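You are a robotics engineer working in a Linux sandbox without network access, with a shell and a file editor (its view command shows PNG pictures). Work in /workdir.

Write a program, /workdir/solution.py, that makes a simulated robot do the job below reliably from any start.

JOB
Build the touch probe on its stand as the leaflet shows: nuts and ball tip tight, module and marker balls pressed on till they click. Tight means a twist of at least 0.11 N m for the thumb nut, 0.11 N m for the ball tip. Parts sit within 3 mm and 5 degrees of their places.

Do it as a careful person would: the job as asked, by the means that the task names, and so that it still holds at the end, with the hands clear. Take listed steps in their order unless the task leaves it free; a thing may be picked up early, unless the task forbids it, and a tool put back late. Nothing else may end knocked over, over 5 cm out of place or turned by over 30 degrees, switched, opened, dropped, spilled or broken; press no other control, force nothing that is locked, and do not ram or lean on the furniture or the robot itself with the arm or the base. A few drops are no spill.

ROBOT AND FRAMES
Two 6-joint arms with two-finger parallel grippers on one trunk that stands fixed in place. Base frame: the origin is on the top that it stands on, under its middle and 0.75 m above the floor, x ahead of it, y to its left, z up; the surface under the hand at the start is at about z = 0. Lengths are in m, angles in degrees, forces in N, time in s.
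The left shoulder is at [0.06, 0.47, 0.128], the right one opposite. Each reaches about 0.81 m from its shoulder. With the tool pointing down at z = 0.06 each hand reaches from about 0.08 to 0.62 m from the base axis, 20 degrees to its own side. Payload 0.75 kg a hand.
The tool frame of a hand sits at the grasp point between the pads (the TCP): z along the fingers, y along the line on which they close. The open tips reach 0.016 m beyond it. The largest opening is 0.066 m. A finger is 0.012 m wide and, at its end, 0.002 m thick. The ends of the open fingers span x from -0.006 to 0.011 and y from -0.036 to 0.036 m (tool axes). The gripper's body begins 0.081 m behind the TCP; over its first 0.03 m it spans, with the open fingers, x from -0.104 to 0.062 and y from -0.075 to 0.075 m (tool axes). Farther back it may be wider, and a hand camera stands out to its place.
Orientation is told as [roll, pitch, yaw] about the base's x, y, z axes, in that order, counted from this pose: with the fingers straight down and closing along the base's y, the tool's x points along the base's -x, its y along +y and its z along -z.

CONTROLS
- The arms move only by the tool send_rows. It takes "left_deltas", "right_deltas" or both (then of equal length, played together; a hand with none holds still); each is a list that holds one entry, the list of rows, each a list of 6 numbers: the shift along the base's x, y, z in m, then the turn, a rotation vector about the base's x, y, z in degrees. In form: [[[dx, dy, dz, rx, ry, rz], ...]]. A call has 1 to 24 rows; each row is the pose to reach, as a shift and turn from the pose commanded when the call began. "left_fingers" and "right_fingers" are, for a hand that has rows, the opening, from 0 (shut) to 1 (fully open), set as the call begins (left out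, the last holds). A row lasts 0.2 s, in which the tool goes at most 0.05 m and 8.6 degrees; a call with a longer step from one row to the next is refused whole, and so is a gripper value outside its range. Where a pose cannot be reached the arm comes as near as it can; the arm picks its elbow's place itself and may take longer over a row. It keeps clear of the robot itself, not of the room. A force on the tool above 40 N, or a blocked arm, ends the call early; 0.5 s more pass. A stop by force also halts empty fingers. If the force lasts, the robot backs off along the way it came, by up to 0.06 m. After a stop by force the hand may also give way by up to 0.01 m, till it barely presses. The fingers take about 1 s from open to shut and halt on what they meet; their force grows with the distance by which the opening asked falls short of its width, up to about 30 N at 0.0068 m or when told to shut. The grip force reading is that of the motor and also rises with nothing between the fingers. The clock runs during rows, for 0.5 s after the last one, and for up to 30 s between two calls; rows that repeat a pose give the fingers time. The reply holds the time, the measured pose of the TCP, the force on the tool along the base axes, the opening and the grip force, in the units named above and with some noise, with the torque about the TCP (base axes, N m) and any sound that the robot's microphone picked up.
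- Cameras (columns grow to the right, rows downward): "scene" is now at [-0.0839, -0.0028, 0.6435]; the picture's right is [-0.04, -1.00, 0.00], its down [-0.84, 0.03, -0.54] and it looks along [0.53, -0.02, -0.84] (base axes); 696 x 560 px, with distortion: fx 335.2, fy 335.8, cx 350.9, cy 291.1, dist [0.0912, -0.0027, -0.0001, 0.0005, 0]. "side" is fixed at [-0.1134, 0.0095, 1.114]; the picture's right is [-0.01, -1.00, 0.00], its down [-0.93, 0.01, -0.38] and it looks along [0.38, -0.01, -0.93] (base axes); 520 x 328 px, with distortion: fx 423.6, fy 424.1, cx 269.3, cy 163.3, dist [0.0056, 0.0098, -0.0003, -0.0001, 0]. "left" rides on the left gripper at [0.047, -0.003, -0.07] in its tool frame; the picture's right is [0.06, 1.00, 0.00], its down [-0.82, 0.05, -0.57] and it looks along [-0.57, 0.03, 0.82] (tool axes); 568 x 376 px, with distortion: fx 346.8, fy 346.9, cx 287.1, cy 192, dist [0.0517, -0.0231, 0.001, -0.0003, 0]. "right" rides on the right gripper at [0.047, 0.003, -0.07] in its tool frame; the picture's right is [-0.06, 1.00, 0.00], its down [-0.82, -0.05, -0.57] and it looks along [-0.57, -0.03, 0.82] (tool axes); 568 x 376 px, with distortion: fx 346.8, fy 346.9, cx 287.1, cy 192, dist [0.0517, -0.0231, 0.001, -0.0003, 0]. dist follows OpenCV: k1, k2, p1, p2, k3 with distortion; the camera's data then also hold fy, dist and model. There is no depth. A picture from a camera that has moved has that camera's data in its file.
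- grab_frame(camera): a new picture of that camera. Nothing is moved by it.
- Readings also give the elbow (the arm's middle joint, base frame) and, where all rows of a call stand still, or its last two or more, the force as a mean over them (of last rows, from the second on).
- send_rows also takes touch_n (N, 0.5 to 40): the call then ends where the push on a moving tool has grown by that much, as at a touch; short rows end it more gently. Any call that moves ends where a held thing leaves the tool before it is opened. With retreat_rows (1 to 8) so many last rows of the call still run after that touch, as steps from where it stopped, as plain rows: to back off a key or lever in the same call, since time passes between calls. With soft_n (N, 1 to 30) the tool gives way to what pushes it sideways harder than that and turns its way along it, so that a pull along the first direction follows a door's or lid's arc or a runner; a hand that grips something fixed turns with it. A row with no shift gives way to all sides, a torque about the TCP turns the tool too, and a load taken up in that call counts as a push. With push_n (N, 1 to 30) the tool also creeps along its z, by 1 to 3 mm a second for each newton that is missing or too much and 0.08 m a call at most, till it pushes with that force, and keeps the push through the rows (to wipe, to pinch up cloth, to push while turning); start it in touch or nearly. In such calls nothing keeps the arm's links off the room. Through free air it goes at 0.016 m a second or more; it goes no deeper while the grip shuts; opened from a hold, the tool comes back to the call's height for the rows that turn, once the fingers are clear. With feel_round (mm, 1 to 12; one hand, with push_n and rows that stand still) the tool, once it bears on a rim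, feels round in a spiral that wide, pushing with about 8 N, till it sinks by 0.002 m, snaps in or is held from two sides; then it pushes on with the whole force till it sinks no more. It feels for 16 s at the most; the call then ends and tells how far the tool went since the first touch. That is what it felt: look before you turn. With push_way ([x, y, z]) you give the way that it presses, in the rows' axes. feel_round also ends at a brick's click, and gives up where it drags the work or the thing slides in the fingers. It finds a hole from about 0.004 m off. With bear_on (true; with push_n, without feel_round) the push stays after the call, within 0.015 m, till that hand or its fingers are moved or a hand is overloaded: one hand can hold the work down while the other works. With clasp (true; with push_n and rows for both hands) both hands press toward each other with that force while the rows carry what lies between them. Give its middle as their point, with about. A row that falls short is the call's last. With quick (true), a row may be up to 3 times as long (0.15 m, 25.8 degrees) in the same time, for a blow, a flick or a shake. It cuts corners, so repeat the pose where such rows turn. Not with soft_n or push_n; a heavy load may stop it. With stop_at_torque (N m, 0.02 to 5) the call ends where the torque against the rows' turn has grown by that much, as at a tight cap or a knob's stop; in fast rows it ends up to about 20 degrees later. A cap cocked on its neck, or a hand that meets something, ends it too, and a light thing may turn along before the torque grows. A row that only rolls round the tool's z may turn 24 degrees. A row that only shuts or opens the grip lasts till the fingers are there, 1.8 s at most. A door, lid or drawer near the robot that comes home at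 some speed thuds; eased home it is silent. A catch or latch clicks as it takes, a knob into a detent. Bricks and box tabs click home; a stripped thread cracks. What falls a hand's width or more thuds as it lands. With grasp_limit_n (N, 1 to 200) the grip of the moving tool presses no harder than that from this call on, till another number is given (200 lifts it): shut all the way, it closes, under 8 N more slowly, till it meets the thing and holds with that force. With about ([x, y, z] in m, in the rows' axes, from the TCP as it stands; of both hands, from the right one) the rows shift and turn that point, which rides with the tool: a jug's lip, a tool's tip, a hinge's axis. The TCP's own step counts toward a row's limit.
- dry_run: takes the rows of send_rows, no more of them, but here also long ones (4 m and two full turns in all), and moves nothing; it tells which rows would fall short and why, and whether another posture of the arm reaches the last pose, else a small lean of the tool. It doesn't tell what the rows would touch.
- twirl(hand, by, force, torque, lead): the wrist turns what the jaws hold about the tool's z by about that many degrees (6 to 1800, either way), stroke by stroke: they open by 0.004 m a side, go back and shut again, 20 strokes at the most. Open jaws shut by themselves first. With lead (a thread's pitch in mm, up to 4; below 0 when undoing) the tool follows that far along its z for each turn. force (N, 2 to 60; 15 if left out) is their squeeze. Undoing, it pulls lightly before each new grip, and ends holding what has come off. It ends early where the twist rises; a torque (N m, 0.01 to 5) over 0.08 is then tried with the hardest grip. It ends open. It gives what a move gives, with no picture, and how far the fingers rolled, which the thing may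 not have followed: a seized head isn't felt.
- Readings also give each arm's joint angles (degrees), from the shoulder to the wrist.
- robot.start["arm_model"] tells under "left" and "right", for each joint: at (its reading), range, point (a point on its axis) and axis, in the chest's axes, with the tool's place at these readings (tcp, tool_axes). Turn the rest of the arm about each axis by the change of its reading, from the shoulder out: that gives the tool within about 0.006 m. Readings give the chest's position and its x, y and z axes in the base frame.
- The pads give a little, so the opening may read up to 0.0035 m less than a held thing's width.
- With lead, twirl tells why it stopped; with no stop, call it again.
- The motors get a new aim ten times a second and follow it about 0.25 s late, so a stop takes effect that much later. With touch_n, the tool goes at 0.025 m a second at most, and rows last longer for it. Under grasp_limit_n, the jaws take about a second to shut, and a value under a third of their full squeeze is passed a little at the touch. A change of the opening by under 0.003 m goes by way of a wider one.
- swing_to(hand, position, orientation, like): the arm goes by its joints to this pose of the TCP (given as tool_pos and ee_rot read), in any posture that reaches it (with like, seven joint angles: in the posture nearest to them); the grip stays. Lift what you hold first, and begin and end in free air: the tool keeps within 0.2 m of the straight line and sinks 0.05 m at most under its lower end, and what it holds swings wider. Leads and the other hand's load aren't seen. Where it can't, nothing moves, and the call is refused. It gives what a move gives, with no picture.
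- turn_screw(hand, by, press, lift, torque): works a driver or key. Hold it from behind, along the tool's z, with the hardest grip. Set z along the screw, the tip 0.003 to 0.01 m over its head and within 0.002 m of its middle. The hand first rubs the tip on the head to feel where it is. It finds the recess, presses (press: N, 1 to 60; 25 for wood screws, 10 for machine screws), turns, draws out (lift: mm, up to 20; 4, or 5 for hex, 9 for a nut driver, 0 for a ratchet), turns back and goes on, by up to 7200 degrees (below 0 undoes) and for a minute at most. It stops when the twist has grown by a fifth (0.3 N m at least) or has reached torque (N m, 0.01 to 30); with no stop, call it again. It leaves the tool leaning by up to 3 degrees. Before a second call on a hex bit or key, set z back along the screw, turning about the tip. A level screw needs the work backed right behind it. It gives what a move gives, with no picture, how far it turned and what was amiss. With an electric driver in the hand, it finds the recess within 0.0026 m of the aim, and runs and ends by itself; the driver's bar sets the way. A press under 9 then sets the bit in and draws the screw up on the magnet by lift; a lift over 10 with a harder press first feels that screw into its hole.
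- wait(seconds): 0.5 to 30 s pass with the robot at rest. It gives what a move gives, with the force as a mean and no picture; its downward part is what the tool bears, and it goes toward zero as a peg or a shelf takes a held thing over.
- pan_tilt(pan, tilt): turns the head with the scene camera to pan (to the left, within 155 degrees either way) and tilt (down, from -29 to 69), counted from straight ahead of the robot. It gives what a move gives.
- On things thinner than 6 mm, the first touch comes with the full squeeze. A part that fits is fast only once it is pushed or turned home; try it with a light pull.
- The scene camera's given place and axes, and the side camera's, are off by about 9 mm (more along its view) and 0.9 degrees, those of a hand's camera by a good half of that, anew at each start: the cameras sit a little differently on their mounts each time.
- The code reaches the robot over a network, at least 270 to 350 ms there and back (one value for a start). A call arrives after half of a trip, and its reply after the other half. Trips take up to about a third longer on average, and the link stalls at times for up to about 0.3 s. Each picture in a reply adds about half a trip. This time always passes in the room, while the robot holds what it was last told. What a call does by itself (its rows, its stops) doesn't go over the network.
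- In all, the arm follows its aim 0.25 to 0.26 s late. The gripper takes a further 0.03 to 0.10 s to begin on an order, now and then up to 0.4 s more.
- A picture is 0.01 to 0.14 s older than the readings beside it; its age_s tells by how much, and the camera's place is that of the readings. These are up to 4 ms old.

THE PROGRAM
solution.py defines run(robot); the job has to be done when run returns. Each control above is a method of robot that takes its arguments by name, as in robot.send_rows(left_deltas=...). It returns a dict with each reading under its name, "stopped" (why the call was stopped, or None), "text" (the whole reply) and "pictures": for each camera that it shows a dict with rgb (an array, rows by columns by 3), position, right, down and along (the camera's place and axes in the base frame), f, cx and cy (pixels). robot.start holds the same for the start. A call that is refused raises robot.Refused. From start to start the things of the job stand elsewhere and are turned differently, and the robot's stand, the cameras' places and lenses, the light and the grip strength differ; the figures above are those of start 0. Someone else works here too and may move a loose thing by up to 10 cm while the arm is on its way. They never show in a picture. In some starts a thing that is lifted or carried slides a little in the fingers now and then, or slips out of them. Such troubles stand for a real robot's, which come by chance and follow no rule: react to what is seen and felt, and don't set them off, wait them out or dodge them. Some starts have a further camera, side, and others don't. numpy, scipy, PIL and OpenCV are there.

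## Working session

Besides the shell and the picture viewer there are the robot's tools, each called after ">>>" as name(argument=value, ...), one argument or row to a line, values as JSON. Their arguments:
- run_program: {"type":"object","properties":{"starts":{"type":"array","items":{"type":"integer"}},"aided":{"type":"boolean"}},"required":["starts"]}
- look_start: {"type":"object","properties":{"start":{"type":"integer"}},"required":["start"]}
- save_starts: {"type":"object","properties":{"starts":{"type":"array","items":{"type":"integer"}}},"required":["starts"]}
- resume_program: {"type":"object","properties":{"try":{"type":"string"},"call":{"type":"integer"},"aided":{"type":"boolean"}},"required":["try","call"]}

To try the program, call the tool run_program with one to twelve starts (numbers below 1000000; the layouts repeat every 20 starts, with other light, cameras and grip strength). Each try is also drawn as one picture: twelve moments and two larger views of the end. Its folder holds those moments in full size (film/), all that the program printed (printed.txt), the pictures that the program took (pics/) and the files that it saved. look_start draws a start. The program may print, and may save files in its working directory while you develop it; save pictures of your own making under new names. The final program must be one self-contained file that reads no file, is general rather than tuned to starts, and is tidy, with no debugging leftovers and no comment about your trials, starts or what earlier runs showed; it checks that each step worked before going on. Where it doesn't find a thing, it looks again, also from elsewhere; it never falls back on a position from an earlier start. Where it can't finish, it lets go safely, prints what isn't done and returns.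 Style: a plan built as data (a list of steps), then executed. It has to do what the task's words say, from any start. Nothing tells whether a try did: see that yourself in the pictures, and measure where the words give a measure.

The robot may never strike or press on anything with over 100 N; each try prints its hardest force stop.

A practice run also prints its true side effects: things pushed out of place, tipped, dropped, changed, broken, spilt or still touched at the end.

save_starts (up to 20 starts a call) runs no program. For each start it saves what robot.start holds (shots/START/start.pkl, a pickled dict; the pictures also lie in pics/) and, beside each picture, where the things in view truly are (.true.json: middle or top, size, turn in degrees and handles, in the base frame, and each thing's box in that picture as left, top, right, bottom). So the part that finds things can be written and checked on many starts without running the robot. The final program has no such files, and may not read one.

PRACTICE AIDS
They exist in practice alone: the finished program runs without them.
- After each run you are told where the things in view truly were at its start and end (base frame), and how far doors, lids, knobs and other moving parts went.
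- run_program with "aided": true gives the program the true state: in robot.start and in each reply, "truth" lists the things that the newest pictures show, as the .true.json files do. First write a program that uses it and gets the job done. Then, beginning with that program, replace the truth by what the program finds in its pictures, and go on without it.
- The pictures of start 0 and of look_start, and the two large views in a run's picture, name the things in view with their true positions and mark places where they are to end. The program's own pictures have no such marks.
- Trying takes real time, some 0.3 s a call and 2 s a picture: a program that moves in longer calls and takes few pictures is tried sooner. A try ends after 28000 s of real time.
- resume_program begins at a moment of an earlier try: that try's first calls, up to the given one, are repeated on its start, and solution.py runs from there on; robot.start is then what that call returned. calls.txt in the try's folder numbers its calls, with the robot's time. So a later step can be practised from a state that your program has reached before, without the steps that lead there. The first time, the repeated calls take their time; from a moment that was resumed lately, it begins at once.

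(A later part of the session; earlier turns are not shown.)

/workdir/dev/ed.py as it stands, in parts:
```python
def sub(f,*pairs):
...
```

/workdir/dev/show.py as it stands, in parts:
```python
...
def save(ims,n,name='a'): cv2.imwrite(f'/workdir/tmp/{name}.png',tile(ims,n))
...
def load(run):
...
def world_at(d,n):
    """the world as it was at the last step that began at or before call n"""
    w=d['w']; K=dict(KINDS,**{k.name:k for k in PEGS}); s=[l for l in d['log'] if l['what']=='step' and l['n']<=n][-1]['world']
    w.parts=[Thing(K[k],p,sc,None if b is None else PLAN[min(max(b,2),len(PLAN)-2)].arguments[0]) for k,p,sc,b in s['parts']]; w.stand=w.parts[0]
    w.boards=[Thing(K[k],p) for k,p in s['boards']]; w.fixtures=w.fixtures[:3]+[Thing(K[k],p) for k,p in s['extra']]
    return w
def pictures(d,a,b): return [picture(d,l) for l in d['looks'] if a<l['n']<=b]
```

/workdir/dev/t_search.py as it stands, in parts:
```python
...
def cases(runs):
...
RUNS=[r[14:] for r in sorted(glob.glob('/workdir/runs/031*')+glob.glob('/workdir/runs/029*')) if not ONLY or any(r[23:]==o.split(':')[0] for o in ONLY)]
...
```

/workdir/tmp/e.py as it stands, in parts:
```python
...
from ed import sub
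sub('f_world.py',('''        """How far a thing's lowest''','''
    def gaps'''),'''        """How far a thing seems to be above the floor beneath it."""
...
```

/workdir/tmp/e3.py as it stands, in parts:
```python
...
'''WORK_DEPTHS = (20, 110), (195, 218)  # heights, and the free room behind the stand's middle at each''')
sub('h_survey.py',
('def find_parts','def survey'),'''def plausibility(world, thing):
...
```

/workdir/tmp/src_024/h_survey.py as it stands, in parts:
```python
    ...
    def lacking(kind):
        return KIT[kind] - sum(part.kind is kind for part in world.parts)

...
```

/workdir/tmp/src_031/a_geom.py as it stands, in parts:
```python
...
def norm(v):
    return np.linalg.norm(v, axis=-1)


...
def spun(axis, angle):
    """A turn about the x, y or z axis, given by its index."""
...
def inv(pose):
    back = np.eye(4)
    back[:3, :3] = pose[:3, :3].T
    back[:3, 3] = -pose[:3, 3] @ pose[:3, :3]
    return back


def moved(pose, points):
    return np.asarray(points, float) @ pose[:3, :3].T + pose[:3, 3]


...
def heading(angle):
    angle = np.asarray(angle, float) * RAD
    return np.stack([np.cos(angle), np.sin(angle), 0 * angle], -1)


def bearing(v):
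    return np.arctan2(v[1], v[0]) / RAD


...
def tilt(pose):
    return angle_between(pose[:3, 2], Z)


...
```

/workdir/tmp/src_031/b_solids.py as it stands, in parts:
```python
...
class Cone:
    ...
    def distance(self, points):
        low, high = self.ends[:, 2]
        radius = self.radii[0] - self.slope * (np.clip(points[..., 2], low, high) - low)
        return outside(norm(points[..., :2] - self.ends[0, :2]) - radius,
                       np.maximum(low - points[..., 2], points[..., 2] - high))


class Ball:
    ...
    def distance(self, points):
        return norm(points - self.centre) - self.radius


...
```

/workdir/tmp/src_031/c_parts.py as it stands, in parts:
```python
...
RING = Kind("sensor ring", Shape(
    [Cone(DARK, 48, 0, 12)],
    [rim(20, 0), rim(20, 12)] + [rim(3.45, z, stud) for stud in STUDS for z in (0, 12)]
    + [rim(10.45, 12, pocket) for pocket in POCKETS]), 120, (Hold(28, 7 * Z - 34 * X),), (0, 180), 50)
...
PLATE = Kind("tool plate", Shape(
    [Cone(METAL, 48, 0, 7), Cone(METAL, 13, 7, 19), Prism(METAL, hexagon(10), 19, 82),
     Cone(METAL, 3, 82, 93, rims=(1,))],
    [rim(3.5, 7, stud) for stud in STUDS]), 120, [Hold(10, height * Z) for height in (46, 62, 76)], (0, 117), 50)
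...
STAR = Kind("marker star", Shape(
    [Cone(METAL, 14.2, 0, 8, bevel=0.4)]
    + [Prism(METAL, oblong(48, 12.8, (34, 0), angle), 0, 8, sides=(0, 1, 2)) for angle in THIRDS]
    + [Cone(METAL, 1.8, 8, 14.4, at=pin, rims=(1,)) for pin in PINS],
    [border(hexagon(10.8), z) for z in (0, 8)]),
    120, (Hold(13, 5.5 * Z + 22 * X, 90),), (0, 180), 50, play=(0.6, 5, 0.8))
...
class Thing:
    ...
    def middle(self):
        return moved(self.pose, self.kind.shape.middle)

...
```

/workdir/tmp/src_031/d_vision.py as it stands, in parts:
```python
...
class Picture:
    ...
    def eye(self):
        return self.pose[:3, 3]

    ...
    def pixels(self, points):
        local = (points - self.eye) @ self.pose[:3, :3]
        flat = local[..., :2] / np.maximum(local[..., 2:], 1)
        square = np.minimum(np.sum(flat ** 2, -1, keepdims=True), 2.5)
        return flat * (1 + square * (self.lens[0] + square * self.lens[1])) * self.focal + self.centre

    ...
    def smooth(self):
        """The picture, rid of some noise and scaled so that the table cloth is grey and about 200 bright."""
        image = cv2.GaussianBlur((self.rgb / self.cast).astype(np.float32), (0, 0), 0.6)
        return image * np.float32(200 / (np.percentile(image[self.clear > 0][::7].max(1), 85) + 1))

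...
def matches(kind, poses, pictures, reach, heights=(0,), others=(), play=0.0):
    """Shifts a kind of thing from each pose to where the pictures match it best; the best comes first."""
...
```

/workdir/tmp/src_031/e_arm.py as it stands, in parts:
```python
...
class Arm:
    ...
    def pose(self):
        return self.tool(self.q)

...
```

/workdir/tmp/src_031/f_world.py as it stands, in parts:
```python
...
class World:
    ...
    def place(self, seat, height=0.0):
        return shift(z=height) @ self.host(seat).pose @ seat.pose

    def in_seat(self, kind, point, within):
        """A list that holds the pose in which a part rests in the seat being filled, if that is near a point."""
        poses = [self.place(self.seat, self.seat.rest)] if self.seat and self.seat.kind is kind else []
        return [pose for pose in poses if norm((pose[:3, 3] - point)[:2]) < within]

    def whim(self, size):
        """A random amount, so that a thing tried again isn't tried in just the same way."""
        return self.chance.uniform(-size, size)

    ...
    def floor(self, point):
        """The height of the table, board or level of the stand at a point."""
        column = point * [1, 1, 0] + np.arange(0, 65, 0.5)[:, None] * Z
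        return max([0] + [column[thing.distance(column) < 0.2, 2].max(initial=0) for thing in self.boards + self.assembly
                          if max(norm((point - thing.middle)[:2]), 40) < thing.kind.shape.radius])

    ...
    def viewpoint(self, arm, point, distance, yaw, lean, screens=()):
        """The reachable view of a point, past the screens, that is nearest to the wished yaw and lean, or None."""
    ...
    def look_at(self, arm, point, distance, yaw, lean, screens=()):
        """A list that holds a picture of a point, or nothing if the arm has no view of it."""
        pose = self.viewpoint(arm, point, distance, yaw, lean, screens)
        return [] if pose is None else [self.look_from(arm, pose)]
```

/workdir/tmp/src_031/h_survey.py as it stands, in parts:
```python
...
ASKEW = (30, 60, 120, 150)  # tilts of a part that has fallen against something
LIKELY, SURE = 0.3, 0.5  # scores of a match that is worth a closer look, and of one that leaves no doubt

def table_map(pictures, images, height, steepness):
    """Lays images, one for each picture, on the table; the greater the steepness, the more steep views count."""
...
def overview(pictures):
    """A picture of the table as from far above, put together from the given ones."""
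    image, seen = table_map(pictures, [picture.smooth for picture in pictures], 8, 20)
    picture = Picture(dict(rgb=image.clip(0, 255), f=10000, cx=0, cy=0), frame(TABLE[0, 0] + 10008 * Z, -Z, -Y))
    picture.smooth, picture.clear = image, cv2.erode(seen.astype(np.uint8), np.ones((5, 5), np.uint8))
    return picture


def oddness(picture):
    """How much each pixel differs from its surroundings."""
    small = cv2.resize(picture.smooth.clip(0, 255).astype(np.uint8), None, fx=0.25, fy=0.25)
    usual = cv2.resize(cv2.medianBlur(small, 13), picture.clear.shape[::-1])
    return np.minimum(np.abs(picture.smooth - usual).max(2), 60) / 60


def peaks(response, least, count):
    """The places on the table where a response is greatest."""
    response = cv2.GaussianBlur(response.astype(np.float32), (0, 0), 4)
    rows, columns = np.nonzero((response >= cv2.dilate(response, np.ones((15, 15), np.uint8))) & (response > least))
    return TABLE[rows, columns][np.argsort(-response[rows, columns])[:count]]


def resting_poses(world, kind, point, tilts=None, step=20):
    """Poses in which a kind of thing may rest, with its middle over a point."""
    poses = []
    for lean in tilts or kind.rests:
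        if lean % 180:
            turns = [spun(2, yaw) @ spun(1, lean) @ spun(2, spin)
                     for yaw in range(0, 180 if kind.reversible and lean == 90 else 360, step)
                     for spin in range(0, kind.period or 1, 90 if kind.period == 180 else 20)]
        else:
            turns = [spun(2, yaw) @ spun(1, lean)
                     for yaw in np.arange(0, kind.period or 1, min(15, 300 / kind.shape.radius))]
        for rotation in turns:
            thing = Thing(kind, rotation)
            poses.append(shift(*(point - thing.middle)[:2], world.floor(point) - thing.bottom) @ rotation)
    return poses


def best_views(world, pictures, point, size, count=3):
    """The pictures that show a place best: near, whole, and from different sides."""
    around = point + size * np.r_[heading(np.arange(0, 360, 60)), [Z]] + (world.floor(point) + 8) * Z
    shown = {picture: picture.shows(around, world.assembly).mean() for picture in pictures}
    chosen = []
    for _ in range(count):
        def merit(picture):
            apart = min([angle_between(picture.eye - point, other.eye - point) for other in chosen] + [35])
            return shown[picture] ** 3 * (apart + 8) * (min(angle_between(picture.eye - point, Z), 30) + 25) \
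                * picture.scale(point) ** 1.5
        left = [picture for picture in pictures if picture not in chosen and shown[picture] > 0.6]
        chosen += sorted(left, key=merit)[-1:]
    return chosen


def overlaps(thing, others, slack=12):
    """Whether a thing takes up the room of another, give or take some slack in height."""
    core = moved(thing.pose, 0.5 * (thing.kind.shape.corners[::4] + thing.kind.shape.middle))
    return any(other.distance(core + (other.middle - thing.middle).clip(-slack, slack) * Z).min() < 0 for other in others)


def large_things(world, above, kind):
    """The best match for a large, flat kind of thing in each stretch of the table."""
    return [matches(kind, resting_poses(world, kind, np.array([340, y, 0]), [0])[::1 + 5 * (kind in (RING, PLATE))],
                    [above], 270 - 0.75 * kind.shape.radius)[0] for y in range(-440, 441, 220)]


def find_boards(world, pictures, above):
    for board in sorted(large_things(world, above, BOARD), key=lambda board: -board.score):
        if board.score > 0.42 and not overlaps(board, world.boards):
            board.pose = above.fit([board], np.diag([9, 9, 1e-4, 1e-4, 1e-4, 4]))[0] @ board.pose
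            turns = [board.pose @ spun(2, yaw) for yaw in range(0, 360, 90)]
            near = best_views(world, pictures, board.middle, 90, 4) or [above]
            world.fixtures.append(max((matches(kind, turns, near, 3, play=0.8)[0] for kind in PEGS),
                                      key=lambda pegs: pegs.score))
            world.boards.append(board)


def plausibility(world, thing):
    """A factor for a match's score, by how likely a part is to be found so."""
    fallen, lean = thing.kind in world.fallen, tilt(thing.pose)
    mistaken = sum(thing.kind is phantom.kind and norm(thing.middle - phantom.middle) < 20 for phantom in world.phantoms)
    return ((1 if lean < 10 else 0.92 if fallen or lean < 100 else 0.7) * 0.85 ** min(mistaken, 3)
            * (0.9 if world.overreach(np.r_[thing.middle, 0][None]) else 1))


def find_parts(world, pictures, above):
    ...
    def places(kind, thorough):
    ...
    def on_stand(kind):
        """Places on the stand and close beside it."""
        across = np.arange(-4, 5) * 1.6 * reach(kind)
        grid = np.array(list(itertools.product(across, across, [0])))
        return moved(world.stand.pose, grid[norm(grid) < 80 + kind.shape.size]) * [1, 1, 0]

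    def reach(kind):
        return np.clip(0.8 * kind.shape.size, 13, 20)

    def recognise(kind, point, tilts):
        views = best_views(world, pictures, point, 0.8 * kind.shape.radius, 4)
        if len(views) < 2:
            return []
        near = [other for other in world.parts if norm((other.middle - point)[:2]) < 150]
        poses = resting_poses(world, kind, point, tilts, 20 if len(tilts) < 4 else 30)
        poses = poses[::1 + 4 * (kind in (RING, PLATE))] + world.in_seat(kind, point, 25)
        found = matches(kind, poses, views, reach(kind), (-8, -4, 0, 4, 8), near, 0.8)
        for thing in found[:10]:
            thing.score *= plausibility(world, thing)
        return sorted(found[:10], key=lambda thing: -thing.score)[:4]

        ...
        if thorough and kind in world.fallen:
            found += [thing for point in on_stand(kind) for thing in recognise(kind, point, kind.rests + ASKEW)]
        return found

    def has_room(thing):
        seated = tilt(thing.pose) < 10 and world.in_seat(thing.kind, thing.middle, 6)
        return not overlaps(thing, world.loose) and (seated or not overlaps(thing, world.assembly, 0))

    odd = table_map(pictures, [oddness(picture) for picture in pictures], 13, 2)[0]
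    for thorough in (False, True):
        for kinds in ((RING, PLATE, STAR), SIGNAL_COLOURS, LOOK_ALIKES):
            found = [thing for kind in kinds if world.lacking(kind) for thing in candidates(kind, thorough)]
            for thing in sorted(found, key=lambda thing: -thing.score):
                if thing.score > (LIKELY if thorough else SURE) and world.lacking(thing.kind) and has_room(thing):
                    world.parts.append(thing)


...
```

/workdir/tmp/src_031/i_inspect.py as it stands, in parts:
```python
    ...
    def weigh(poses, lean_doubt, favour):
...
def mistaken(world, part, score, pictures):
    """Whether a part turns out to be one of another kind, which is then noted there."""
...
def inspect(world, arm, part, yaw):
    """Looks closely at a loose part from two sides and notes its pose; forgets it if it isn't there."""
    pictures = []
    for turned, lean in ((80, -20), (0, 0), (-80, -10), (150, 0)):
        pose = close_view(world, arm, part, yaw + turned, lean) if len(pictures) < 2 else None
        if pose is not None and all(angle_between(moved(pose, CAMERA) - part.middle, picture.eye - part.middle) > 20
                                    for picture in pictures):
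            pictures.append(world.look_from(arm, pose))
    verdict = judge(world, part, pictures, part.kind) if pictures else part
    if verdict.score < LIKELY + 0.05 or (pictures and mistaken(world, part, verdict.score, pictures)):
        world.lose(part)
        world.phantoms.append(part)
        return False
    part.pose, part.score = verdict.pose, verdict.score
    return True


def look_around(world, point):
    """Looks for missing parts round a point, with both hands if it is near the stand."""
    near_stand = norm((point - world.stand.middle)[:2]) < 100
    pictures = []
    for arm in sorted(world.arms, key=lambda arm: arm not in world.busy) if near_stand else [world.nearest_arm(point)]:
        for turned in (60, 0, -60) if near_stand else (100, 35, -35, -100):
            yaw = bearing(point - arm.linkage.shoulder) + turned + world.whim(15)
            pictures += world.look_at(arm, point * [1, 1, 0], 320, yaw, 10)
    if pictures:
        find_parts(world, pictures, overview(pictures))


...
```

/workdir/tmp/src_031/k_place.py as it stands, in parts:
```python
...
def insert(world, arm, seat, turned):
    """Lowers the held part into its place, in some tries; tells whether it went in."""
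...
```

```bash
cd /workdir && cat > tmp/t103.py <<'E'
import sys; sys.path.insert(0,'dev')
from t_search import *
ims=[]
for name,w,kind,P,(at,tl) in cases(RUNS):
    above=overview(P); odd=table_map(P,[oddness(p) for p in P],13,2)[0]
    pk=peaks(odd,0.15,200); print(name,at,len(pk),'stand',w.stand.pose[:3,3], 'in stand frame',moved(inv(w.stand.pose),at))
    d=norm((pk-at)[:,:2]); i=np.argsort(d)[:3]; print(pk[i],d[i],i,[min(t.distance(p+10*Z) for t in w.parts+w.fixtures[:3]) for p in pk[i]])
    print([(t.kind.name,t.middle.round()) for t in w.parts if norm(t.middle-at)<70])
    r,c=int(640-at[0]),int(680-at[1])
    for im in (above.smooth[...,::-1],np.repeat(odd*255,3,2)):
        im=np.ascontiguousarray(im.clip(0,255).astype(np.uint8))
        for p in pk: cv2.circle(im,(int(680-p[1]),int(640-p[0])),1,(0,0,255),-1)
        ims.append(cv2.resize(im[r-120:r+120,c-120:c+120],None,fx=2,fy=2))
save(ims,2)
E
python tmp/t103.py 0/1 124:415; cat dev/hooks.py
```

```text
124:415 [ 376. -148.    7.] 200 stand [330.29 -51.65   0.42] in stand frame [ 46.13 -96.15   6.58]
[[ 322. -531.    0.]
 [ 321. -531.    0.]
 [ 322. -532.    0.]] [386.79 386.93 387.78] [ 79 162  78] [np.float64(53.37895079426449), np.float64(54.150164336549295), np.float64(52.743215851749476)]
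[]


# ---- development hooks
import pickle,time,traceback,sys
np.set_printoptions(precision=2,suppress=True,linewidth=200)
LOG=[]; STATE={}
def note(*a):
    LOG.append(dict(what='note',n=STATE.get('n'),text=' '.join(str(x) for x in a)))
def brief(p): return np.r_[p[:3,3],tilt(p),bearing(p[:3,0])].round(1)
def snap(w): return dict(parts=[(t.kind.name,t.pose.copy(),t.score,SEATS.index(t.seat) if t.seat else None) for t in w.parts],boards=[(t.kind.name,t.pose.copy()) for t in w.boards],extra=[(t.kind.name,t.pose.copy()) for t in w.fixtures[3:]],
    arms=[dict(offsets=a.offsets,mount=a.mount,given_mount=a.given_mount,footing=a.footing,aim=a.aim,sag=a.sag,q=a.q,opening=a.opening,casts=a.casts,linkage=dict(a.linkage.__dict__)) for a in w.arms],busy=[a.side for a in w.busy],loads=[(w.parts.index(a.load),a.grip) if a.load in w.parts else None for a in w.arms])
class Spy:
    def __init__(s,robot): s.robot=robot; s.start=robot.start; s.Refused=robot.Refused; STATE['n']=0
    def __getattr__(s,name):
        def call(**k):
            t=time.time(); r=getattr(s.robot,name)(**k); STATE['n']+=1
            if r.get('truth'): STATE['truth']=r['truth']
            LOG.append(dict(what='call',n=STATE['n'],name=name,k=k,dt=time.time()-t,at=time.time(),r={a:b for a,b in r.items() if a!='pictures'},by=[f.name for f in traceback.extract_stack()[-8:-1]]))
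            return r
        return call
_look=Arm.look
def look(s):
    p=_look(s); p.n=STATE['n']
    LOG.append(dict(what='look',n=p.n,side=s.side,png=cv2.imencode('.png',p.rgb)[1],pose=p.pose.copy(),q=p.q,opening=s.opening,tool=s.pose,focal=p.focal,centre=p.centre,lens=p.lens,by=traceback.extract_stack()[-2].name))
    return p
Arm.look=look
def spy_on(name,show):
    f=globals()[name]
    def g(*a,**k):
        r=f(*a,**k); note(name,show(r,*a,**k)); return r
    globals()[name]=g
spy_on('sight_stand',lambda r,p,s,sl:(brief(r[0]),round(r[1],2)))
spy_on('adjust',lambda r,w,s,m:(brief(w.stand.pose),r[:-36].reshape(-1,6).std(0),np.abs(r[-36:]).max().round(1)))
spy_on('sight_fingers',lambda r,a,p:None if r is None else step_between(a.mount,r))
def run(robot):
    t0=time.time(); spy=Spy(robot)
    try: main(spy)
    except SystemError: print('halt')
    except Exception as e: note('tb',traceback.format_exc(limit=-4)); print('CRASH',repr(e)[:100])
    finally:
        start={k:v for k,v in STATE.get('start',robot.start).items() if k!='pictures'}
        pickle.dump(dict(log=LOG,start=start,world=snap(STATE['world']) if 'world' in STATE else None),open('data.pkl','wb'))
        open('notes.txt','w').write(''.join(f"{l['n']} {l['text']}\n" for l in LOG if l['what']=='note'))
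        print('real',round(time.time()-t0),'calls',round(sum(l['dt'] for l in LOG if l['what']=='call')))
_init=World.__init__
def init(s,robot): _init(s,robot); STATE['world']=s
World.__init__=init
def short(k): return k.name.split()[-1]
def true_of(part):
    c=[t for t in STATE.get('truth') or [] if t['name']==part.kind.name]
    if not c: return None
    t=min(c,key=lambda t:norm(1000*np.array(t['centre'])-part.middle)); return (1000*np.array(t['centre'])).round(1),t.get('tilt'),t.get('yaw')
def force(a): return np.array(a.reply[a.side+'_ft_force'])
spy_on('judge',lambda r,w,p,P,k:f"{short(r.kind)} {r.middle} tilt {tilt(r.pose):.0f} score {r.score:.2f} views {len(P)} true {true_of(r)}")
spy_on('plan_grasp',lambda r,w,arms,p,*a:f"{short(p.kind)} cost {r.cost:.1f}"+(f" {r.arm.side} open {r.opening} lean {180-tilt(r.grip):.0f}" if r.arm else ''))
spy_on('pick_up',lambda r,w,p,g:f"{r} opening {g.arm.opening:.1f} "+(f"grip-plan {step_between(g.grip,g.arm.grip)}" if r else ''))
_sl=sight_load
def sight_load(a,p):
    g=a.grip.copy(); r=_sl(a,p); note('sight_load',round(a.load.score,2),step_between(g,a.grip))
    LOG.append(dict(what='load',n=p.n,kind=a.load.kind.name,before=g,after=a.grip.copy())); return r
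_sa=sight_assembly
def sight_assembly(w,p,*x):
    g=w.stand.pose; h=inv(g)@w.host(x[0]).pose; r=_sa(w,p,*x); h2=inv(w.stand.pose)@w.host(x[0]).pose; note('sight_assembly',round(w.stand.score,2),step_between(g,w.stand.pose)[[0,1,2,5]],'stand',brief(w.stand.pose),'host',step_between(h,h2),'now',np.r_[h2[:2,3],rotvec(h2)])
    LOG.append(dict(what='assembly',n=p.n,motion=np.eye(4),things=[(t.kind.name,t.pose.copy()) for t in w.assembly])); return r
spy_on('sink',lambda r,a,g,h,**k:f"to {h:.1f} at {r:.1f} miss {(g[:3,3]-a.load.pose[:3,3])[:2]} askew {rotvec(g@inv(a.load.pose)).round(1)} F {force(a)}")
spy_on('insert',lambda r,*a:r)
spy_on('click_home',lambda r,*a:r)
spy_on('set_down',lambda r,w,a,g:brief(g))
spy_on('look_around',lambda r,w,p:(p,len(w.parts)))
spy_on('survey',lambda r,w:len(w.parts))
_land=Arm.land
def land(s,*a,**k):
    r=_land(s,*a,**k); LOG.append(dict(what='land',n=STATE['n'],miss=r,k=s.landings,free=k.get('free',True),by=traceback.extract_stack()[-2].name)); return r
Arm.land=land
SEATS=[(list(s.arguments)+[None])[0] for s in PLAN]
BUDGET=dict(total=1700,step=330)
def stepper(i,f):
    def g(w,*seat):
        if STATE.get('step')!=i: STATE['step'],STATE['since']=i,STATE['n']
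        if STATE['n']-STATE.get('n0',0)>BUDGET['total'] or STATE['n']-STATE['since']>BUDGET['step']: print('BUDGET at',PLAN[i].task if len(PLAN)>i else i); raise SystemError
        if seat: LOG.append(dict(what='step',n=STATE['n'],i=i,world=snap(w))); note('==== step',i,f.__name__,seat[0].kind.name)
        return guarded(f,w,*seat)
    return g
def guarded(f,w,*a):
    try: return f(w,*a)
    except (Mishap,w.robot.Refused) as e:
        note('!','!'+type(e).__name__,str(e)[:150],[str(a.reply['stopped'] or ('short' if a.astray else 'lost')).split('): ')[-1][:30] for a in w.busy]); raise
    except SystemError: raise
    except Exception as e:
        STATE['crashes']=STATE.get('crashes',0)+1; note('!','!CRASH',repr(e)[:100],traceback.extract_tb(e.__traceback__)[-1].name); print('CRASH',repr(e)[:60])
        if STATE['crashes']>2: raise
        note('tb',traceback.format_exc(limit=-3))
PLAN=[s._replace(action=stepper(i,s.action)) for i,s in enumerate(PLAN[:-1])]+PLAN[-1:]
_fh=free_hands
def free_hands(w): guarded(_fh,w)
_ss=sight_seated
def sight_seated(w,a,part,seat):
    r=_ss(w,a,part,seat); s=step_between(w.place(seat),part.pose).round(1); note('seated',f"{s[2]}{'' if r else '!NO'}",round(part.score,2),s,'true',true_of(part))
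    LOG.append(dict(what='thing',n=STATE['n'],kind=part.kind.name,pose=part.pose.copy())); return r
spy_on('screw',lambda r,*a:r)
def restore(robot,s,start):
    r=type('R',(),{})(); r.start=start; w=World(r); w.robot=robot
    kinds={k.name:k for k in list(globals().values())+list(PEGS) if isinstance(k,Kind)}
    for a,x in zip(w.arms,s['arms']):
        a.robot=robot
        for k in ('offsets','mount','given_mount','footing','aim','sag','q','opening','casts'): setattr(a,k,x.get(k,a.sag))
    w.parts=[Thing(kinds[n],p,sc,None if b is None else SEATS[b]) for n,p,sc,b in s['parts']]; w.stand=w.parts[0]
    w.boards=[Thing(kinds[n],p) for n,p in s['boards']]; w.fixtures+=[Thing(kinds[n],p) for n,p in s['extra']]
    w.busy={a for a in w.arms if a.side in s['busy']}
    for a,x in zip(w.arms,s['loads']):
        if x: a.load,a.grip=w.parts[x[0]],x[1]
    return w
```

View /workdir/tmp/a.png

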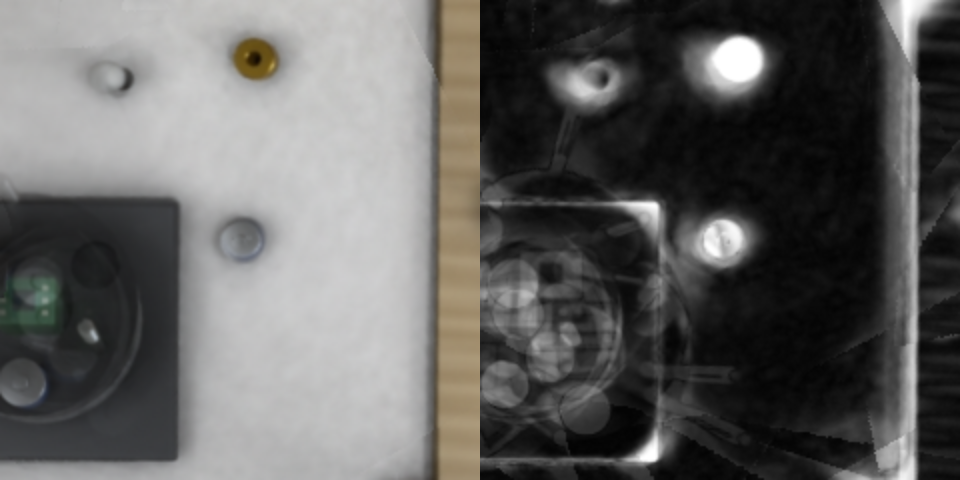

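```bash
cd /workdir && cat > tmp/e1.py <<'E'
import sys; sys.path.insert(0,'dev')
from ed import sub
sub('h_survey.py',
'''    rows, columns = np.nonzero((response >= cv2.dilate(response, np.ones((15, 15), np.uint8))) & (response > least))
''','''    tops = (response >= cv2.dilate(response, np.ones((15, 15), np.uint8))) & (response > least)
    columns, rows = cv2.connectedComponentsWithStats(tops.astype(np.uint8))[3][1:].astype(int).T
''',
'''    around = point + size * np.r_[heading(np.arange(0, 360, 60)), [Z]] + (world.floor(point) + 8) * Z
''','''    around = point + size * np.r_[heading(np.arange(0, 360, 60)), [Z]] + 8 * Z
''',
('    def recognise(kind, point, tilts):','    odd = table_map'),
'''    def recognise(kind, foot, poses):
        views = best_views(world, pictures, foot, 0.8 * kind.shape.radius, 4)
        if len(views) < 2:
            return []
        near = [other for other in world.parts if norm((other.middle - foot)[:2]) < 150]
        found = matches(kind, poses[::1 + 4 * (kind in (RING, PLATE))], views, reach(kind), HEIGHT_ERRORS, near, 0.8)
        for thing in found[:10]:
            thing.score *= plausibility(world, thing)
        return sorted(found[:10], key=lambda thing: -thing.score)[:4]

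    def candidates(kind, thorough):
        fallen = thorough and kind in world.fallen
        tilts = kind.rests if fallen or (thorough and not kind.bulky) else [0]
        spots = [(point, tilts) for point in places(kind, thorough)]
        spots += [(point, kind.rests + ASKEW) for point in on_stand(kind) if fallen]
        guesses = [(point + world.floor(point) * Z, resting_poses(world, kind, point, leans, 20 if len(leans) < 4 else 30))
                   for point, leans in spots]
        guesses += [(pose[:3, 3], spins(kind, pose)) for pose in world.perches(kind, world.stand.middle, 100)]
        return [thing for foot, poses in guesses for thing in recognise(kind, foot, poses)]

''',
'and has_room(thing):','and has_room(world, thing):',
'''def large_things(''','''def has_room(world, thing):
    """Whether a thing can be where it seems to be, for what else is known to be there."""
    perched = tilt(thing.pose) < 10 and world.perches(thing.kind, thing.middle, 6)
    alike = [part for part in world.assembly if part.kind is thing.kind]
    return not overlaps(thing, world.loose + alike) and (perched or not overlaps(thing, world.assembly, 0))


def large_things(''',
'''            turns = [spun(2, yaw) @ spun(1, lean)
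                     for yaw in np.arange(0, kind.period or 1, min(15, 300 / kind.shape.radius))]
''','''            turns = spins(kind, spun(1, lean))
''',
'def resting_poses(','''def spins(kind, pose):
    """A pose in all its turns about its own axis."""
    return [pose @ spun(2, spin) for spin in np.arange(0, kind.period or 1, min(15, 300 / kind.shape.radius))]


def resting_poses(''',
'LIKELY, SURE =','HEIGHT_ERRORS = (-8, -4, 0, 4, 8)\nLIKELY, SURE =')
sub('f_world.py',('    def in_seat(','    def whim('),
'''    def perches(self, kind, point, within):
        """The poses in which a part may rest in the seat being filled and on its entry, if that is near a point."""
        heights = (self.seat.rest, self.seat.entry) if self.seat and self.seat.kind is kind else ()
        poses = [self.place(self.seat, height) for height in heights]
        return [pose for pose in poses if norm((pose[:3, 3] - point)[:2]) < within]

''')
E
python tmp/e1.py; sed -n 30,60p src/i_inspect.py; cat tmp/t100.py; grep -n "look_around\|====\|judge\|!" runs/031_start130/notes.txt | sed -n 1,40p | cut -c1-200
```

```text
def judge(world, part, pictures, kind):
    """The likeliest pose of a kind of thing in a part's place, from some close pictures."""
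    def weigh(poses, lean_doubt, favour):
        for guess in matches(kind, poses, pictures, 9, (-8, -4, 0, 4, 8), others, play=0.6)[:3] if poses else []:
            doubt, marks = doubts(1.5, lean_doubt, 8), []
            for picture in 2 * pictures:
                doubt, share = track(guess, picture, doubt, others, 2.5)
                marks.append((guess.score, share, picture.trace(guess, others).weights.sum()))
            guess.score, share, outline = np.mean(marks[len(pictures):], 0)
            footing = 0.7 if guess.bottom < -6 else np.interp(abs(world.hovering(guess)), (2, 6), (1, 0.92))
            merits[guess] = favour * footing * (guess.score + 2 * share) * outline ** 0.15

    point, merits = part.middle * [1, 1, 0], {}
    others = [other for other in world.parts if other is not part and norm(other.middle - part.middle) < 150]
    leaning, tumbled = leaning_poses(world, kind, point), kind in world.fallen or part.tries > 2
    weigh(resting_poses(world, kind, point, [0], 12), 3 if leaning else 0.4, 1.15)
    weigh(leaning, 8, 1.05)
    weigh(world.in_seat(kind, point, 15), 2, 1.25)
    for lean in kind.rests[1:]:
        if lean < 180 or tumbled:
            weigh(resting_poses(world, kind, point, [lean], 12), 8, 1)
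    if kind is MODULE or part.tries > 1:
        weigh(resting_poses(world, kind, point, [12], 45), 8, 1.05)
    if tumbled:
        weigh(resting_poses(world, kind, point, ASKEW, 30), 10, 1)
        weigh([part.pose], 10, 1)
    if tumbled and kind in (RING, STAR):
        best = max(merits, key=merits.get).pose
        for side in (best, best @ kind.flip):
            weigh([side @ spun(2, spin) for spin in range(0, kind.period, 4)], 3, 1.15 if tilt(side) < 90 else 1.05)
    return max(merits, key=merits.get)
import sys; sys.path.insert(0,'dev')
from show import *
import re
for spec in sys.argv[1:]:
    run,a,b=spec.split(':'); d=load(run); done=set()
    for l in d['log']:
        if l['what']=='step': n0=l['n']; i=l['i']
        if l['what']=='note' and l['text'].startswith('judge') and int(a)<=l['n']<=int(b) and l['n'] not in done:
            done.add(l['n']); w=world_at(d,n0); kind=[k for k in KIT if k.name.split()[-1]==l['text'].split()[1]][0]; w.seat=PLAN[i].arguments[0]; w.fallen={kind}
            at=np.array([float(x) for x in re.findall(r'-?\d+\.?\d*',l['text'])[:3]]); P=pictures(d,n0,l['n'])[-2:]
            part=min([o for o in w.loose if o.kind is kind],key=lambda o:norm(o.middle-at)); part.tries=2; t=time.time()
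            r=judge(w,part,P,kind); print(l['n'],r.middle,round(tilt(r.pose)),round(r.score,2),in_place(w,r,w.seat),f'{time.time()-t:.0f}s |',l['text'][l['text'].index('tilt'):])
36:38 ==== step 2 build_in amplifier module
38:107 ==== step 2 build_in amplifier module
41:115 judge module [240.34 282.98  12.33] tilt 37 score 0.57 views 2 true (array([241., 281.,  14.]), 37, 48.0)
44:124 ! FALL way [292.  32. 136.]
45:126 ! !Mishap  ['lost']
46:128 ==== step 2 build_in amplifier module
48:143 look_around (array([287.37,  31.76, 146.41]), 19)
49:143 ==== step 2 build_in amplifier module
52:150 judge module [413.44 194.32  16.58] tilt 91 score 0.66 views 2 true (array([411., 190.,  18.]), 90, -9.0)
62:168 ==== step 2 build_in amplifier module
65:176 judge module [159.67   4.87   9.49] tilt 90 score 0.62 views 2 true (array([155.,   3.,  10.]), 90, -151.0)
75:194 ==== step 2 build_in amplifier module
78:200 judge module [ 181.27 -109.22   11.68] tilt 0 score 0.68 views 2 true (array([ 177., -111.,   12.]), 0, -120.0)
89:219 ==== step 3 build_in sensor ring
91:224 judge ring [436.21 276.59  13.5 ] tilt 0 score 0.88 views 2 true (array([436., 272.,  14.]), 0, -76.0)
94:232 ! FALL over [333. -45. 125.]
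95:234 ! !Mishap  ['lost']
96:236 ==== step 3 build_in sensor ring
98:251 look_around (array([333.49, -46.75, 131.02]), 19)
99:251 ==== step 3 build_in sensor ring
102:257 judge ring [334.38 -47.02  31.01] tilt 179 score 0.44 views 2 true (array([327., -49.,  90.]), 0, -90.0)
105:257 ==== step 3 build_in sensor ring
108:263 judge ring [334.52 -46.84  30.52] tilt 179 score 0.45 views 2 true (array([327., -49.,  90.]), 0, -90.0)
111:263 ==== step 3 build_in sensor ring
114:270 judge ring [334.71 -47.28  30.97] tilt 179 score 0.43 views 2 true (array([327., -49.,  90.]), 0, -90.0)
117:270 ==== step 3 build_in sensor ring
120:277 judge ring [334.36 -47.34  30.94] tilt 179 score 0.40 views 2 true (array([327., -49.,  90.]), 0, -90.0)
123:277 ==== step 3 build_in sensor ring
126:285 judge ring [334.35 -47.24  30.75] tilt 179 score 0.39 views 2 true (array([327., -49.,  90.]), 0, -90.0)
129:285 ==== step 3 build_in sensor ring
132:291 judge ring [334.55 -46.98  30.44] tilt 179 score 0.41 views 2 true (array([327., -49.,  90.]), 0, -90.0)
135:291 ==== step 3 build_in sensor ring
137:293 ==== step 3 build_in sensor ring
139:308 look_around (array([334.55, -46.98,  30.44]), 19)
140:308 ==== step 3 build_in sensor ring
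143:315 judge ring [334.3  -46.88  30.65] tilt 179 score 0.40 views 2 true (array([327., -49.,  90.]), 0, -90.0)
146:315 ==== step 3 build_in sensor ring
149:321 judge ring [334.57 -47.05  31.01] tilt 179 score 0.37 views 2 true (array([327., -49.,  90.]), 0, -90.0)
152:321 ==== step 3 build_in sensor ring
155:327 judge ring [334.56 -47.07  30.71] tilt 179 score 0.42 views 2 true (array([327., -49.,  90.]), 0, -90.0)
```

```bash
cd /workdir && cat > tmp/e2.py <<'E'
import sys; sys.path.insert(0,'dev')
from ed import sub
sub('h_survey.py',
('def overlaps(','def large_things('),
'''def overlap(thing, others, slack=12):
    """The share of a thing's core that lies within another thing, give or take some slack in height."""
    core = moved(thing.pose, 0.5 * (thing.kind.shape.corners[::4] + thing.kind.shape.middle))
    return max([0] + [np.mean(other.distance(core + (other.middle - thing.middle).clip(-slack, slack) * Z) < 0)
                      for other in others])


def clash(world, thing):
    """The share of a thing that would take up the room of what is built already."""
    if tilt(thing.pose) < 10 and world.perches(thing.kind, thing.middle, 6):
        return 0
    return max(overlap(thing, world.assembly, 0), overlap(thing, [one for one in world.assembly if one.kind is thing.kind]))


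''',
'not overlaps(board, world.boards)','not overlap(board, world.boards)',
'''                if thing.score > (LIKELY if thorough else SURE) and world.lacking(thing.kind) and has_room(world, thing):
''','''                wanted = thing.score > (LIKELY if thorough else SURE) and world.lacking(thing.kind)
                if wanted and not overlap(thing, world.loose) and not clash(world, thing):
''')
sub('i_inspect.py',
'9, (-8, -4, 0, 4, 8), others','9, HEIGHT_ERRORS, others',
'''    weigh(world.in_seat(kind, point, 15), 2, 1.25)
''','''    for perch, favour in zip(world.perches(kind, point, 15 + 10 * kind.bulky), (1.25, 1.15)):
        weigh(spins(kind, perch) if favour < 1.2 else [perch], 2, favour)
''',
'''    if tumbled and kind in (RING, STAR):
        best = max(merits, key=merits.get).pose
        for side in (best, best @ kind.flip):
''','''    if tumbled and kind.bulky:
        best = max(merits, key=merits.get).pose
        for side in [best] if kind is PLATE else [best, best @ kind.flip]:
''',
'''    if verdict.score < LIKELY + 0.05 or (pictures and mistaken(world, part, verdict.score, pictures)):
''','''    absent = verdict.score < LIKELY + 0.05 or clash(world, verdict) > 0.5
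    if absent or (pictures and mistaken(world, part, verdict.score, pictures)):
''',
'''            pictures += world.look_at(arm, point * [1, 1, 0], 320, yaw, 10)
''','''            height = 0.5 * max(part.top for part in world.assembly) * near_stand
            pictures += world.look_at(arm, np.r_[point[:2], height], 320, yaw, 10)
''')
E
python tmp/e2.py; python dev/check.py; grep -n "overlaps\|in_seat" src/*.py dev/*.py | head; (python dev/t_search.py 0/2 > tmp/s0.txt 2>&1 &  python dev/t_search.py 1/2 > tmp/s1.txt 2>&1 &) ; python - <<'E'
import sys; sys.path.insert(0,'dev')
from show import *
d=load('031_start136'); w=world_at(d,1140)
for p in pictures(d,1130,1156): print(p.n,p.eye.round(),p.pose[:3,2].round(2),[p.pixels(w.stand.pose[:3,3]+z*Z).round() for z in (0,80,165,190)])
for h in (0,45,70,90):
  for arm in w.arms:
    for turned in (60,0,-60):
        pt=w.stand.pose[:3,3]+h*Z
        pose=w.viewpoint(arm,pt,320,bearing(pt-arm.linkage.shoulder)+turned,10)
        if pose is None: print(h,None); continue
        p.pose=pose@arm.mount; print(h,p.eye.round(),p.pose[:3,2].round(2),[p.pixels(w.stand.pose[:3,3]+z*Z).round() for z in (0,80,165,190)])
E
```

```text
undefined set()
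1132 [194. -33. 126.] [ 0.22 -0.67 -0.71] [array([1155., -407.]), array([ 7893., -2436.]), array([55368.,  1535.]), array([55290.,  7555.])]
1143 [385. 156. 327.] [-0.13 -0.4  -0.91] [array([272., 158.]), array([270., 192.]), array([265., 256.]), array([263., 286.])]
1145 [214.  57. 303.] [ 0.42  0.03 -0.9 ] [array([270., 171.]), array([266., 212.]), array([259., 292.]), array([255., 331.])]
1147 [292. 168. 304.] [ 0.18 -0.39 -0.9 ] [array([276., 173.]), array([274., 214.]), array([270., 295.]), array([268., 334.])]
1149 [392. 164. 302.] [-0.16 -0.39 -0.91] [array([277., 177.]), array([275., 219.]), array([272., 301.]), array([270., 341.])]
1152 [ 359. -121.  272.] [-0.08  0.57 -0.82] [array([286., 175.]), array([287., 233.]), array([289., 340.]), array([289., 389.])]
1154 [240. -97. 274.] [ 0.31  0.48 -0.82] [array([287., 179.]), array([287., 237.]), array([288., 343.]), array([289., 391.])]
1156 [169. -17. 273.] [ 0.53  0.21 -0.82] [array([290., 186.]), array([290., 244.]), array([291., 352.]), array([291., 401.])]
0 [215.  46. 303.] [ 0.42  0.06 -0.91] [array([274., 172.]), array([271., 212.]), array([266., 293.]), array([263., 332.])]
0 [271. 154. 303.] [ 0.26 -0.33 -0.91] [array([274., 172.]), array([271., 212.]), array([266., 293.]), array([263., 332.])]
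0 [392. 159. 303.] [-0.16 -0.39 -0.91] [array([274., 172.]), array([271., 212.]), array([266., 293.]), array([263., 332.])]
0 [ 369. -124.  275.] [-0.08  0.57 -0.82] [array([295., 178.]), array([297., 235.]), array([301., 341.]), array([303., 389.])]
0 [ 249. -104.  275.] [ 0.3   0.49 -0.82] [array([295., 178.]), array([297., 235.]), array([301., 341.]), array([303., 389.])]
0 [170. -12. 275.] [ 0.55  0.18 -0.82] [array([295., 178.]), array([297., 235.]), array([301., 341.]), array([303., 389.])]
45 [215.  46. 348.] [ 0.42  0.06 -0.91] [array([275., 156.]), array([273., 187.]), array([269., 243.]), array([268., 268.])]
45 [271. 154. 348.] [ 0.26 -0.33 -0.91] [array([275., 156.]), array([273., 187.]), array([269., 243.]), array([268., 268.])]
45 [392. 159. 348.] [-0.16 -0.39 -0.91] [array([275., 156.]), array([273., 187.]), array([269., 243.]), array([268., 268.])]
45 [ 307. -124.  320.] [ 0.12  0.56 -0.82] [array([295., 154.]), array([296., 200.]), array([299., 277.]), array([300., 309.])]
45 [ 249. -104.  320.] [ 0.3   0.49 -0.82] [array([295., 154.]), array([296., 200.]), array([299., 277.]), array([300., 309.])]
45 [201. -65. 320.] [ 0.45  0.36 -0.82] [array([295., 154.]), array([296., 200.]), array([299., 277.]), array([300., 309.])]
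70 [164.  43. 347.] [ 0.57  0.07 -0.82] [array([276., 138.]), array([274., 177.]), array([270., 242.]), array([268., 268.])]
70 [243. 196. 347.] [ 0.35 -0.46 -0.82] [array([276., 138.]), array([274., 177.]), array([270., 242.]), array([268., 268.])]
70 [415. 204. 347.] [-0.23 -0.53 -0.82] [array([276., 138.]), array([274., 177.]), array([270., 242.]), array([268., 268.])]
70 [ 307. -124.  345.] [ 0.12  0.56 -0.82] [array([294., 143.]), array([296., 184.]), array([298., 250.]), array([299., 277.])]
70 [ 249. -104.  345.] [ 0.3   0.49 -0.82] [array([294., 143.]), array([296., 184.]), array([298., 250.]), array([299., 277.])]
70 [201. -65. 345.] [ 0.45  0.36 -0.82] [array([294., 143.]), array([296., 184.]), array([298., 250.]), array([299., 277.])]
90 [164.  43. 367.] [ 0.57  0.07 -0.82] [array([276., 130.]), array([274., 166.]), array([271., 223.]), array([269., 247.])]
90 [243. 196. 367.] [ 0.35 -0.46 -0.82] [array([276., 130.]), array([274., 166.]), array([271., 223.]), array([269., 247.])]
90 [415. 204. 367.] [-0.23 -0.53 -0.82] [array([276., 130.]), array([274., 166.]), array([271., 223.]), array([269., 247.])]
90 [ 379. -168.  330.] [-0.11  0.7  -0.7 ] [array([293., 123.]), array([295., 171.]), array([298., 242.]), array([299., 270.])]
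90 [ 228. -144.  330.] [ 0.37  0.61 -0.7 ] [array([293., 123.]), array([295., 171.]), array([298., 242.]), array([299., 270.])]
90 [128. -29. 330.] [ 0.67  0.23 -0.7 ] [array([293., 123.]), array([295., 171.]), array([298., 242.]), array([299., 270.])]
```

```bash
cd /workdir && python - <<'E'
import sys; sys.path.insert(0,'dev')
from ed import sub
sub('i_inspect.py',
'''            height = 0.5 * max(part.top for part in world.assembly) * near_stand
            pictures += world.look_at(arm, np.r_[point[:2], height], 320, yaw, 10)
''','''            pictures += world.look_at(arm, point, 320, yaw, 10)
''',
'''    pictures = []
    for arm in sorted(world.arms, key=lambda arm: arm not in world.busy) if near_stand''','''    point, pictures = np.r_[point[:2], 0.3 * max(part.top for part in world.assembly) * near_stand], []
    for arm in sorted(world.arms, key=lambda arm: arm not in world.busy) if near_stand''')
E
sleep 420; cat tmp/s0.txt tmp/s1.txt; grep -n "look_around\|survey\|====\|judge\|!" runs/031_start127/notes.txt | awk -F: '{split($2,a," "); if (a[1]>=265 && a[1]<=420) print}' | cut -c1-170
```

```text
ok  101:126 odule [429.  75.  12.] 0 | got [(array([424.,  76.,  11.]), 0, 0.65)] 2s
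ok  101:254  cell [ 179. -155.    7.] 0 | got [(array([ 174., -155.,    7.]), 0, 0.55)] 1s
ok  101:588 b nut [235. -78.   8.] 0 | got [(array([229., -77.,   7.]), 0, 0.61)] 1s
ok  105:166  ring [329.  49.  39.] 28 | got [(array([335.,  47.,  41.]), 30, 0.57)] 111s
ok  105:200  ring [413.  27.   6.] 180 | got [(array([419.,  27.,   6.]), 0, 0.52)] 1s
ok  105:220  ring [422.  94.   6.] 180 | got [(array([428.,  94.,   6.]), 0, 0.52)] 1s
ok  113:540 b nut [262.  81.  88.] 0 | got [(array([261.,  77.,  88.]), 0, 0.69)] 1s
ok  113:699 b nut [262.  18.  88.] 0 | got [(array([261.,  15.,  88.]), 0, 0.74)] 1s
ok  113:726 b nut [258.   3.  88.] 0 | got [(array([257.,   2.,  88.]), 0, 0.64)] 1s
ok  113:753 b nut [255.  10.  88.] 0 | got [(array([254.,   7.,  88.]), 0, 0.75)] 1s
ok  113:791 b nut [254.  10.  88.] 0 | got [(array([254.,   6.,  88.]), 0, 0.75)] 1s
BAD 113:892 b nut [225.  35.  82.] 0 | got [(array([288.,  26.,  79.]), 0, 0.6)] 49s
ok  124:142 odule [307. -58.  46.] 90 | got [(array([307., -57.,  45.]), 90, 0.36)] 83s
ok  124:218  ring [453. 169.  19.] 6 | got [(array([456., 167.,  18.]), 0, 0.53)] 1s
ok  124:358  cell [ 363. -129.    7.] 0 | got [(array([ 364., -132.,    7.]), 0, 0.52)] 1s
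ok  124:415  cell [ 376. -148.    7.] 0 | got [(array([ 377., -149.,    7.]), 0, 0.54)] 2s
ok  124:438  cell [ 376. -148.    7.] 0 | got [(array([ 378., -151.,    7.]), 0, 0.56)] 2s
ok  103:197  cell [ 472. -145.    7.] 0 | got [(array([ 470., -141.,    3.]), 0, 0.53)] 1s
ok  103:245  cell [ 546. -102.    7.] 0 | got [(array([543., -99.,   7.]), 0, 0.56)] 1s
ok  108:277  cell [434. 132.   7.] 0 | got [(array([441., 133.,  11.]), 0, 0.52)] 1s
ok  108:565 b nut [467.  29.  10.] 90 | got [(array([475.,  29.,  10.]), 90, 0.49)] 45s
ok  108:1170  ball [ 235. -397.    7.] 84.0 | got [(array([ 236., -397.,    8.]), 83, 0.42)] 5s
ok  115:194  ring [397. 368.  14.] 0 | got [(array([397., 371.,  14.]), 0, 0.65)] 1s
ok  115:1081  ball [169. -79.   6.] 78.0 | got [(array([167., -79.,   8.]), 83, 0.46)] 23s
ok  115:1171  ball [ 409. -181.    7.] 82 | got [(array([ 414., -178.,    8.]), 83, 0.45)] 25s
ok  115:1313  ball [ 159. -122.    5.] 82.0 | got [(array([ 158., -124.,    8.]), 83, 0.45)] 23s
ok  127:143 odule [329. -48.  47.] 7 | got [(array([328., -49.,  46.]), 0, 0.58)] 1s
ok  127:203  ring [332.  33.  26.] 26 | got [(array([330.,  30.,  25.]), 30, 0.53)] 97s
BAD 127:296  cell [ 222. -445.    7.] 0 | got [(array([198., -13.,  -1.]), 0, 0.4)] 2s
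BAD 127:312  cell [ 222. -445.    7.] 0 | got [(array([198., -20.,   3.]), 0, 0.42)] 2s
ok  127:438  cell [295. -50.  50.] 0 | got [(array([293., -53.,  54.]), 0, 0.72)] 1s
ok  127:479  cell [347. -79.  50.] 0 | got [(array([344., -81.,  54.]), 0, 0.66)] 1s
ok  127:589  bush [ 454. -140.    8.] 90 | got [(array([ 454., -140.,    5.]), 0, 0.6)] 1s
ok  127:654  bush [359. -71.  69.] 0 | got [(array([357., -72.,  69.]), 0, 0.81)] 37s
ok  127:715 b nut [367. 107.  10.] 90 | got [(array([366., 107.,   7.]), 0, 0.62)] 1s
ok  127:799 b nut [294.  -7.  24.] 90 | got [(array([291.,  -7.,  24.]), 150, 0.46)] 42s
ok  127:858 b nut [238. -42.  10.] 55 | got [(array([237., -43.,   3.]), 0, 0.55)] 1s
ok  127:932  stem [ 427. -222.   28.] 0 | got [(array([ 427., -223.,   28.]), 0, 0.85)] 1s
ok  127:999  star [319. -50. 138.] 0 | got [(array([328., -52., 139.]), 0, 0.64)] 7s
ok  127:1036 l tip [ 346. -591.   24.] 0 | got [(array([ 347., -592.,   24.]), 0, 0.52)] 1s
BAD 127:1092  ball [ 261. -192.   12.] 0.0 | got [(array([237., -93.,   8.]), 83, 0.45)] 35s
ok  127:1323  ball [ 254. -108.   12.] 0 | got [(array([ 253., -111.,   17.]), 0, 0.34)] 58s
ok  134:125 odule [252. 306.  18.] 90 | got [(array([249., 306.,  18.]), 90, 0.48)] 1s
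ok  134:182 odule [161.   3.  12.] 0 | got [(array([159.,   2.,  15.]), 0, 0.57)] 1s
ok  134:244  ring [331. -46.  90.] 0 | got [(array([330., -45.,  90.]), 0, 0.69)] 2s
100:271 ==== step 5 build_in load cell
102:275 judge cell [ 352.7  -543.42   -1.47] tilt 0 score 0.40 views 2 true (array([ 222., -445.,    7.]), 0, 7.0)
103:275 judge tip [ 338.09 -533.47    7.26] tilt 98 score 0.27 views 2 true (array([ 348., -591.,   24.]), 0, -2.0)
104:275 judge ball [ 347.95 -546.27   10.18] tilt 0 score 0.41 views 2 true (array([199., -17.,  12.]), 0, 153.0)
107:278 ==== step 5 build_in load cell
110:286 judge cell [197.38 -14.35   3.11] tilt 0 score 0.32 views 2 true (array([346., -21.,  50.]), 0, 169.0)
111:286 ==== step 5 build_in load cell
113:296 look_around (array([197.76, -12.12,  -1.  ]), 19)
114:296 ==== step 5 build_in load cell
117:302 judge cell [197.36 -14.34   2.13] tilt 0 score 0.34 views 2 true (array([346., -21.,  50.]), 0, 169.0)
118:302 ==== step 5 build_in load cell
120:312 look_around (array([198.13, -12.73,  -1.  ]), 19)
121:312 ==== step 5 build_in load cell
124:320 judge cell [196.45 -14.44   2.86] tilt 0 score 0.31 views 2 true (array([346., -21.,  50.]), 0, 169.0)
125:320 ==== step 5 build_in load cell
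127:333 look_around (array([198.  , -19.53,   3.  ]), 18)
128:333 ==== step 5 build_in load cell
130:404 survey 19
131:404 ==== step 5 build_in load cell
134:411 judge cell [ 255.45 -366.32   14.67] tilt 1 score 0.55 views 2 true (array([ 255., -364.,   15.]), 0, -85.0)
135:411 judge tip [ 252.46 -366.74   32.4 ] tilt 0 score 0.24 views 2 true (array([ 348., -591.,   24.]), 0, -2.0)
136:411 judge ball [ 252.25 -365.12   15.76] tilt 80 score 0.27 views 2 true (array([199., -17.,  12.]), 0, 153.0)
139:419 ! FALL over [295. -51.  80.]
```

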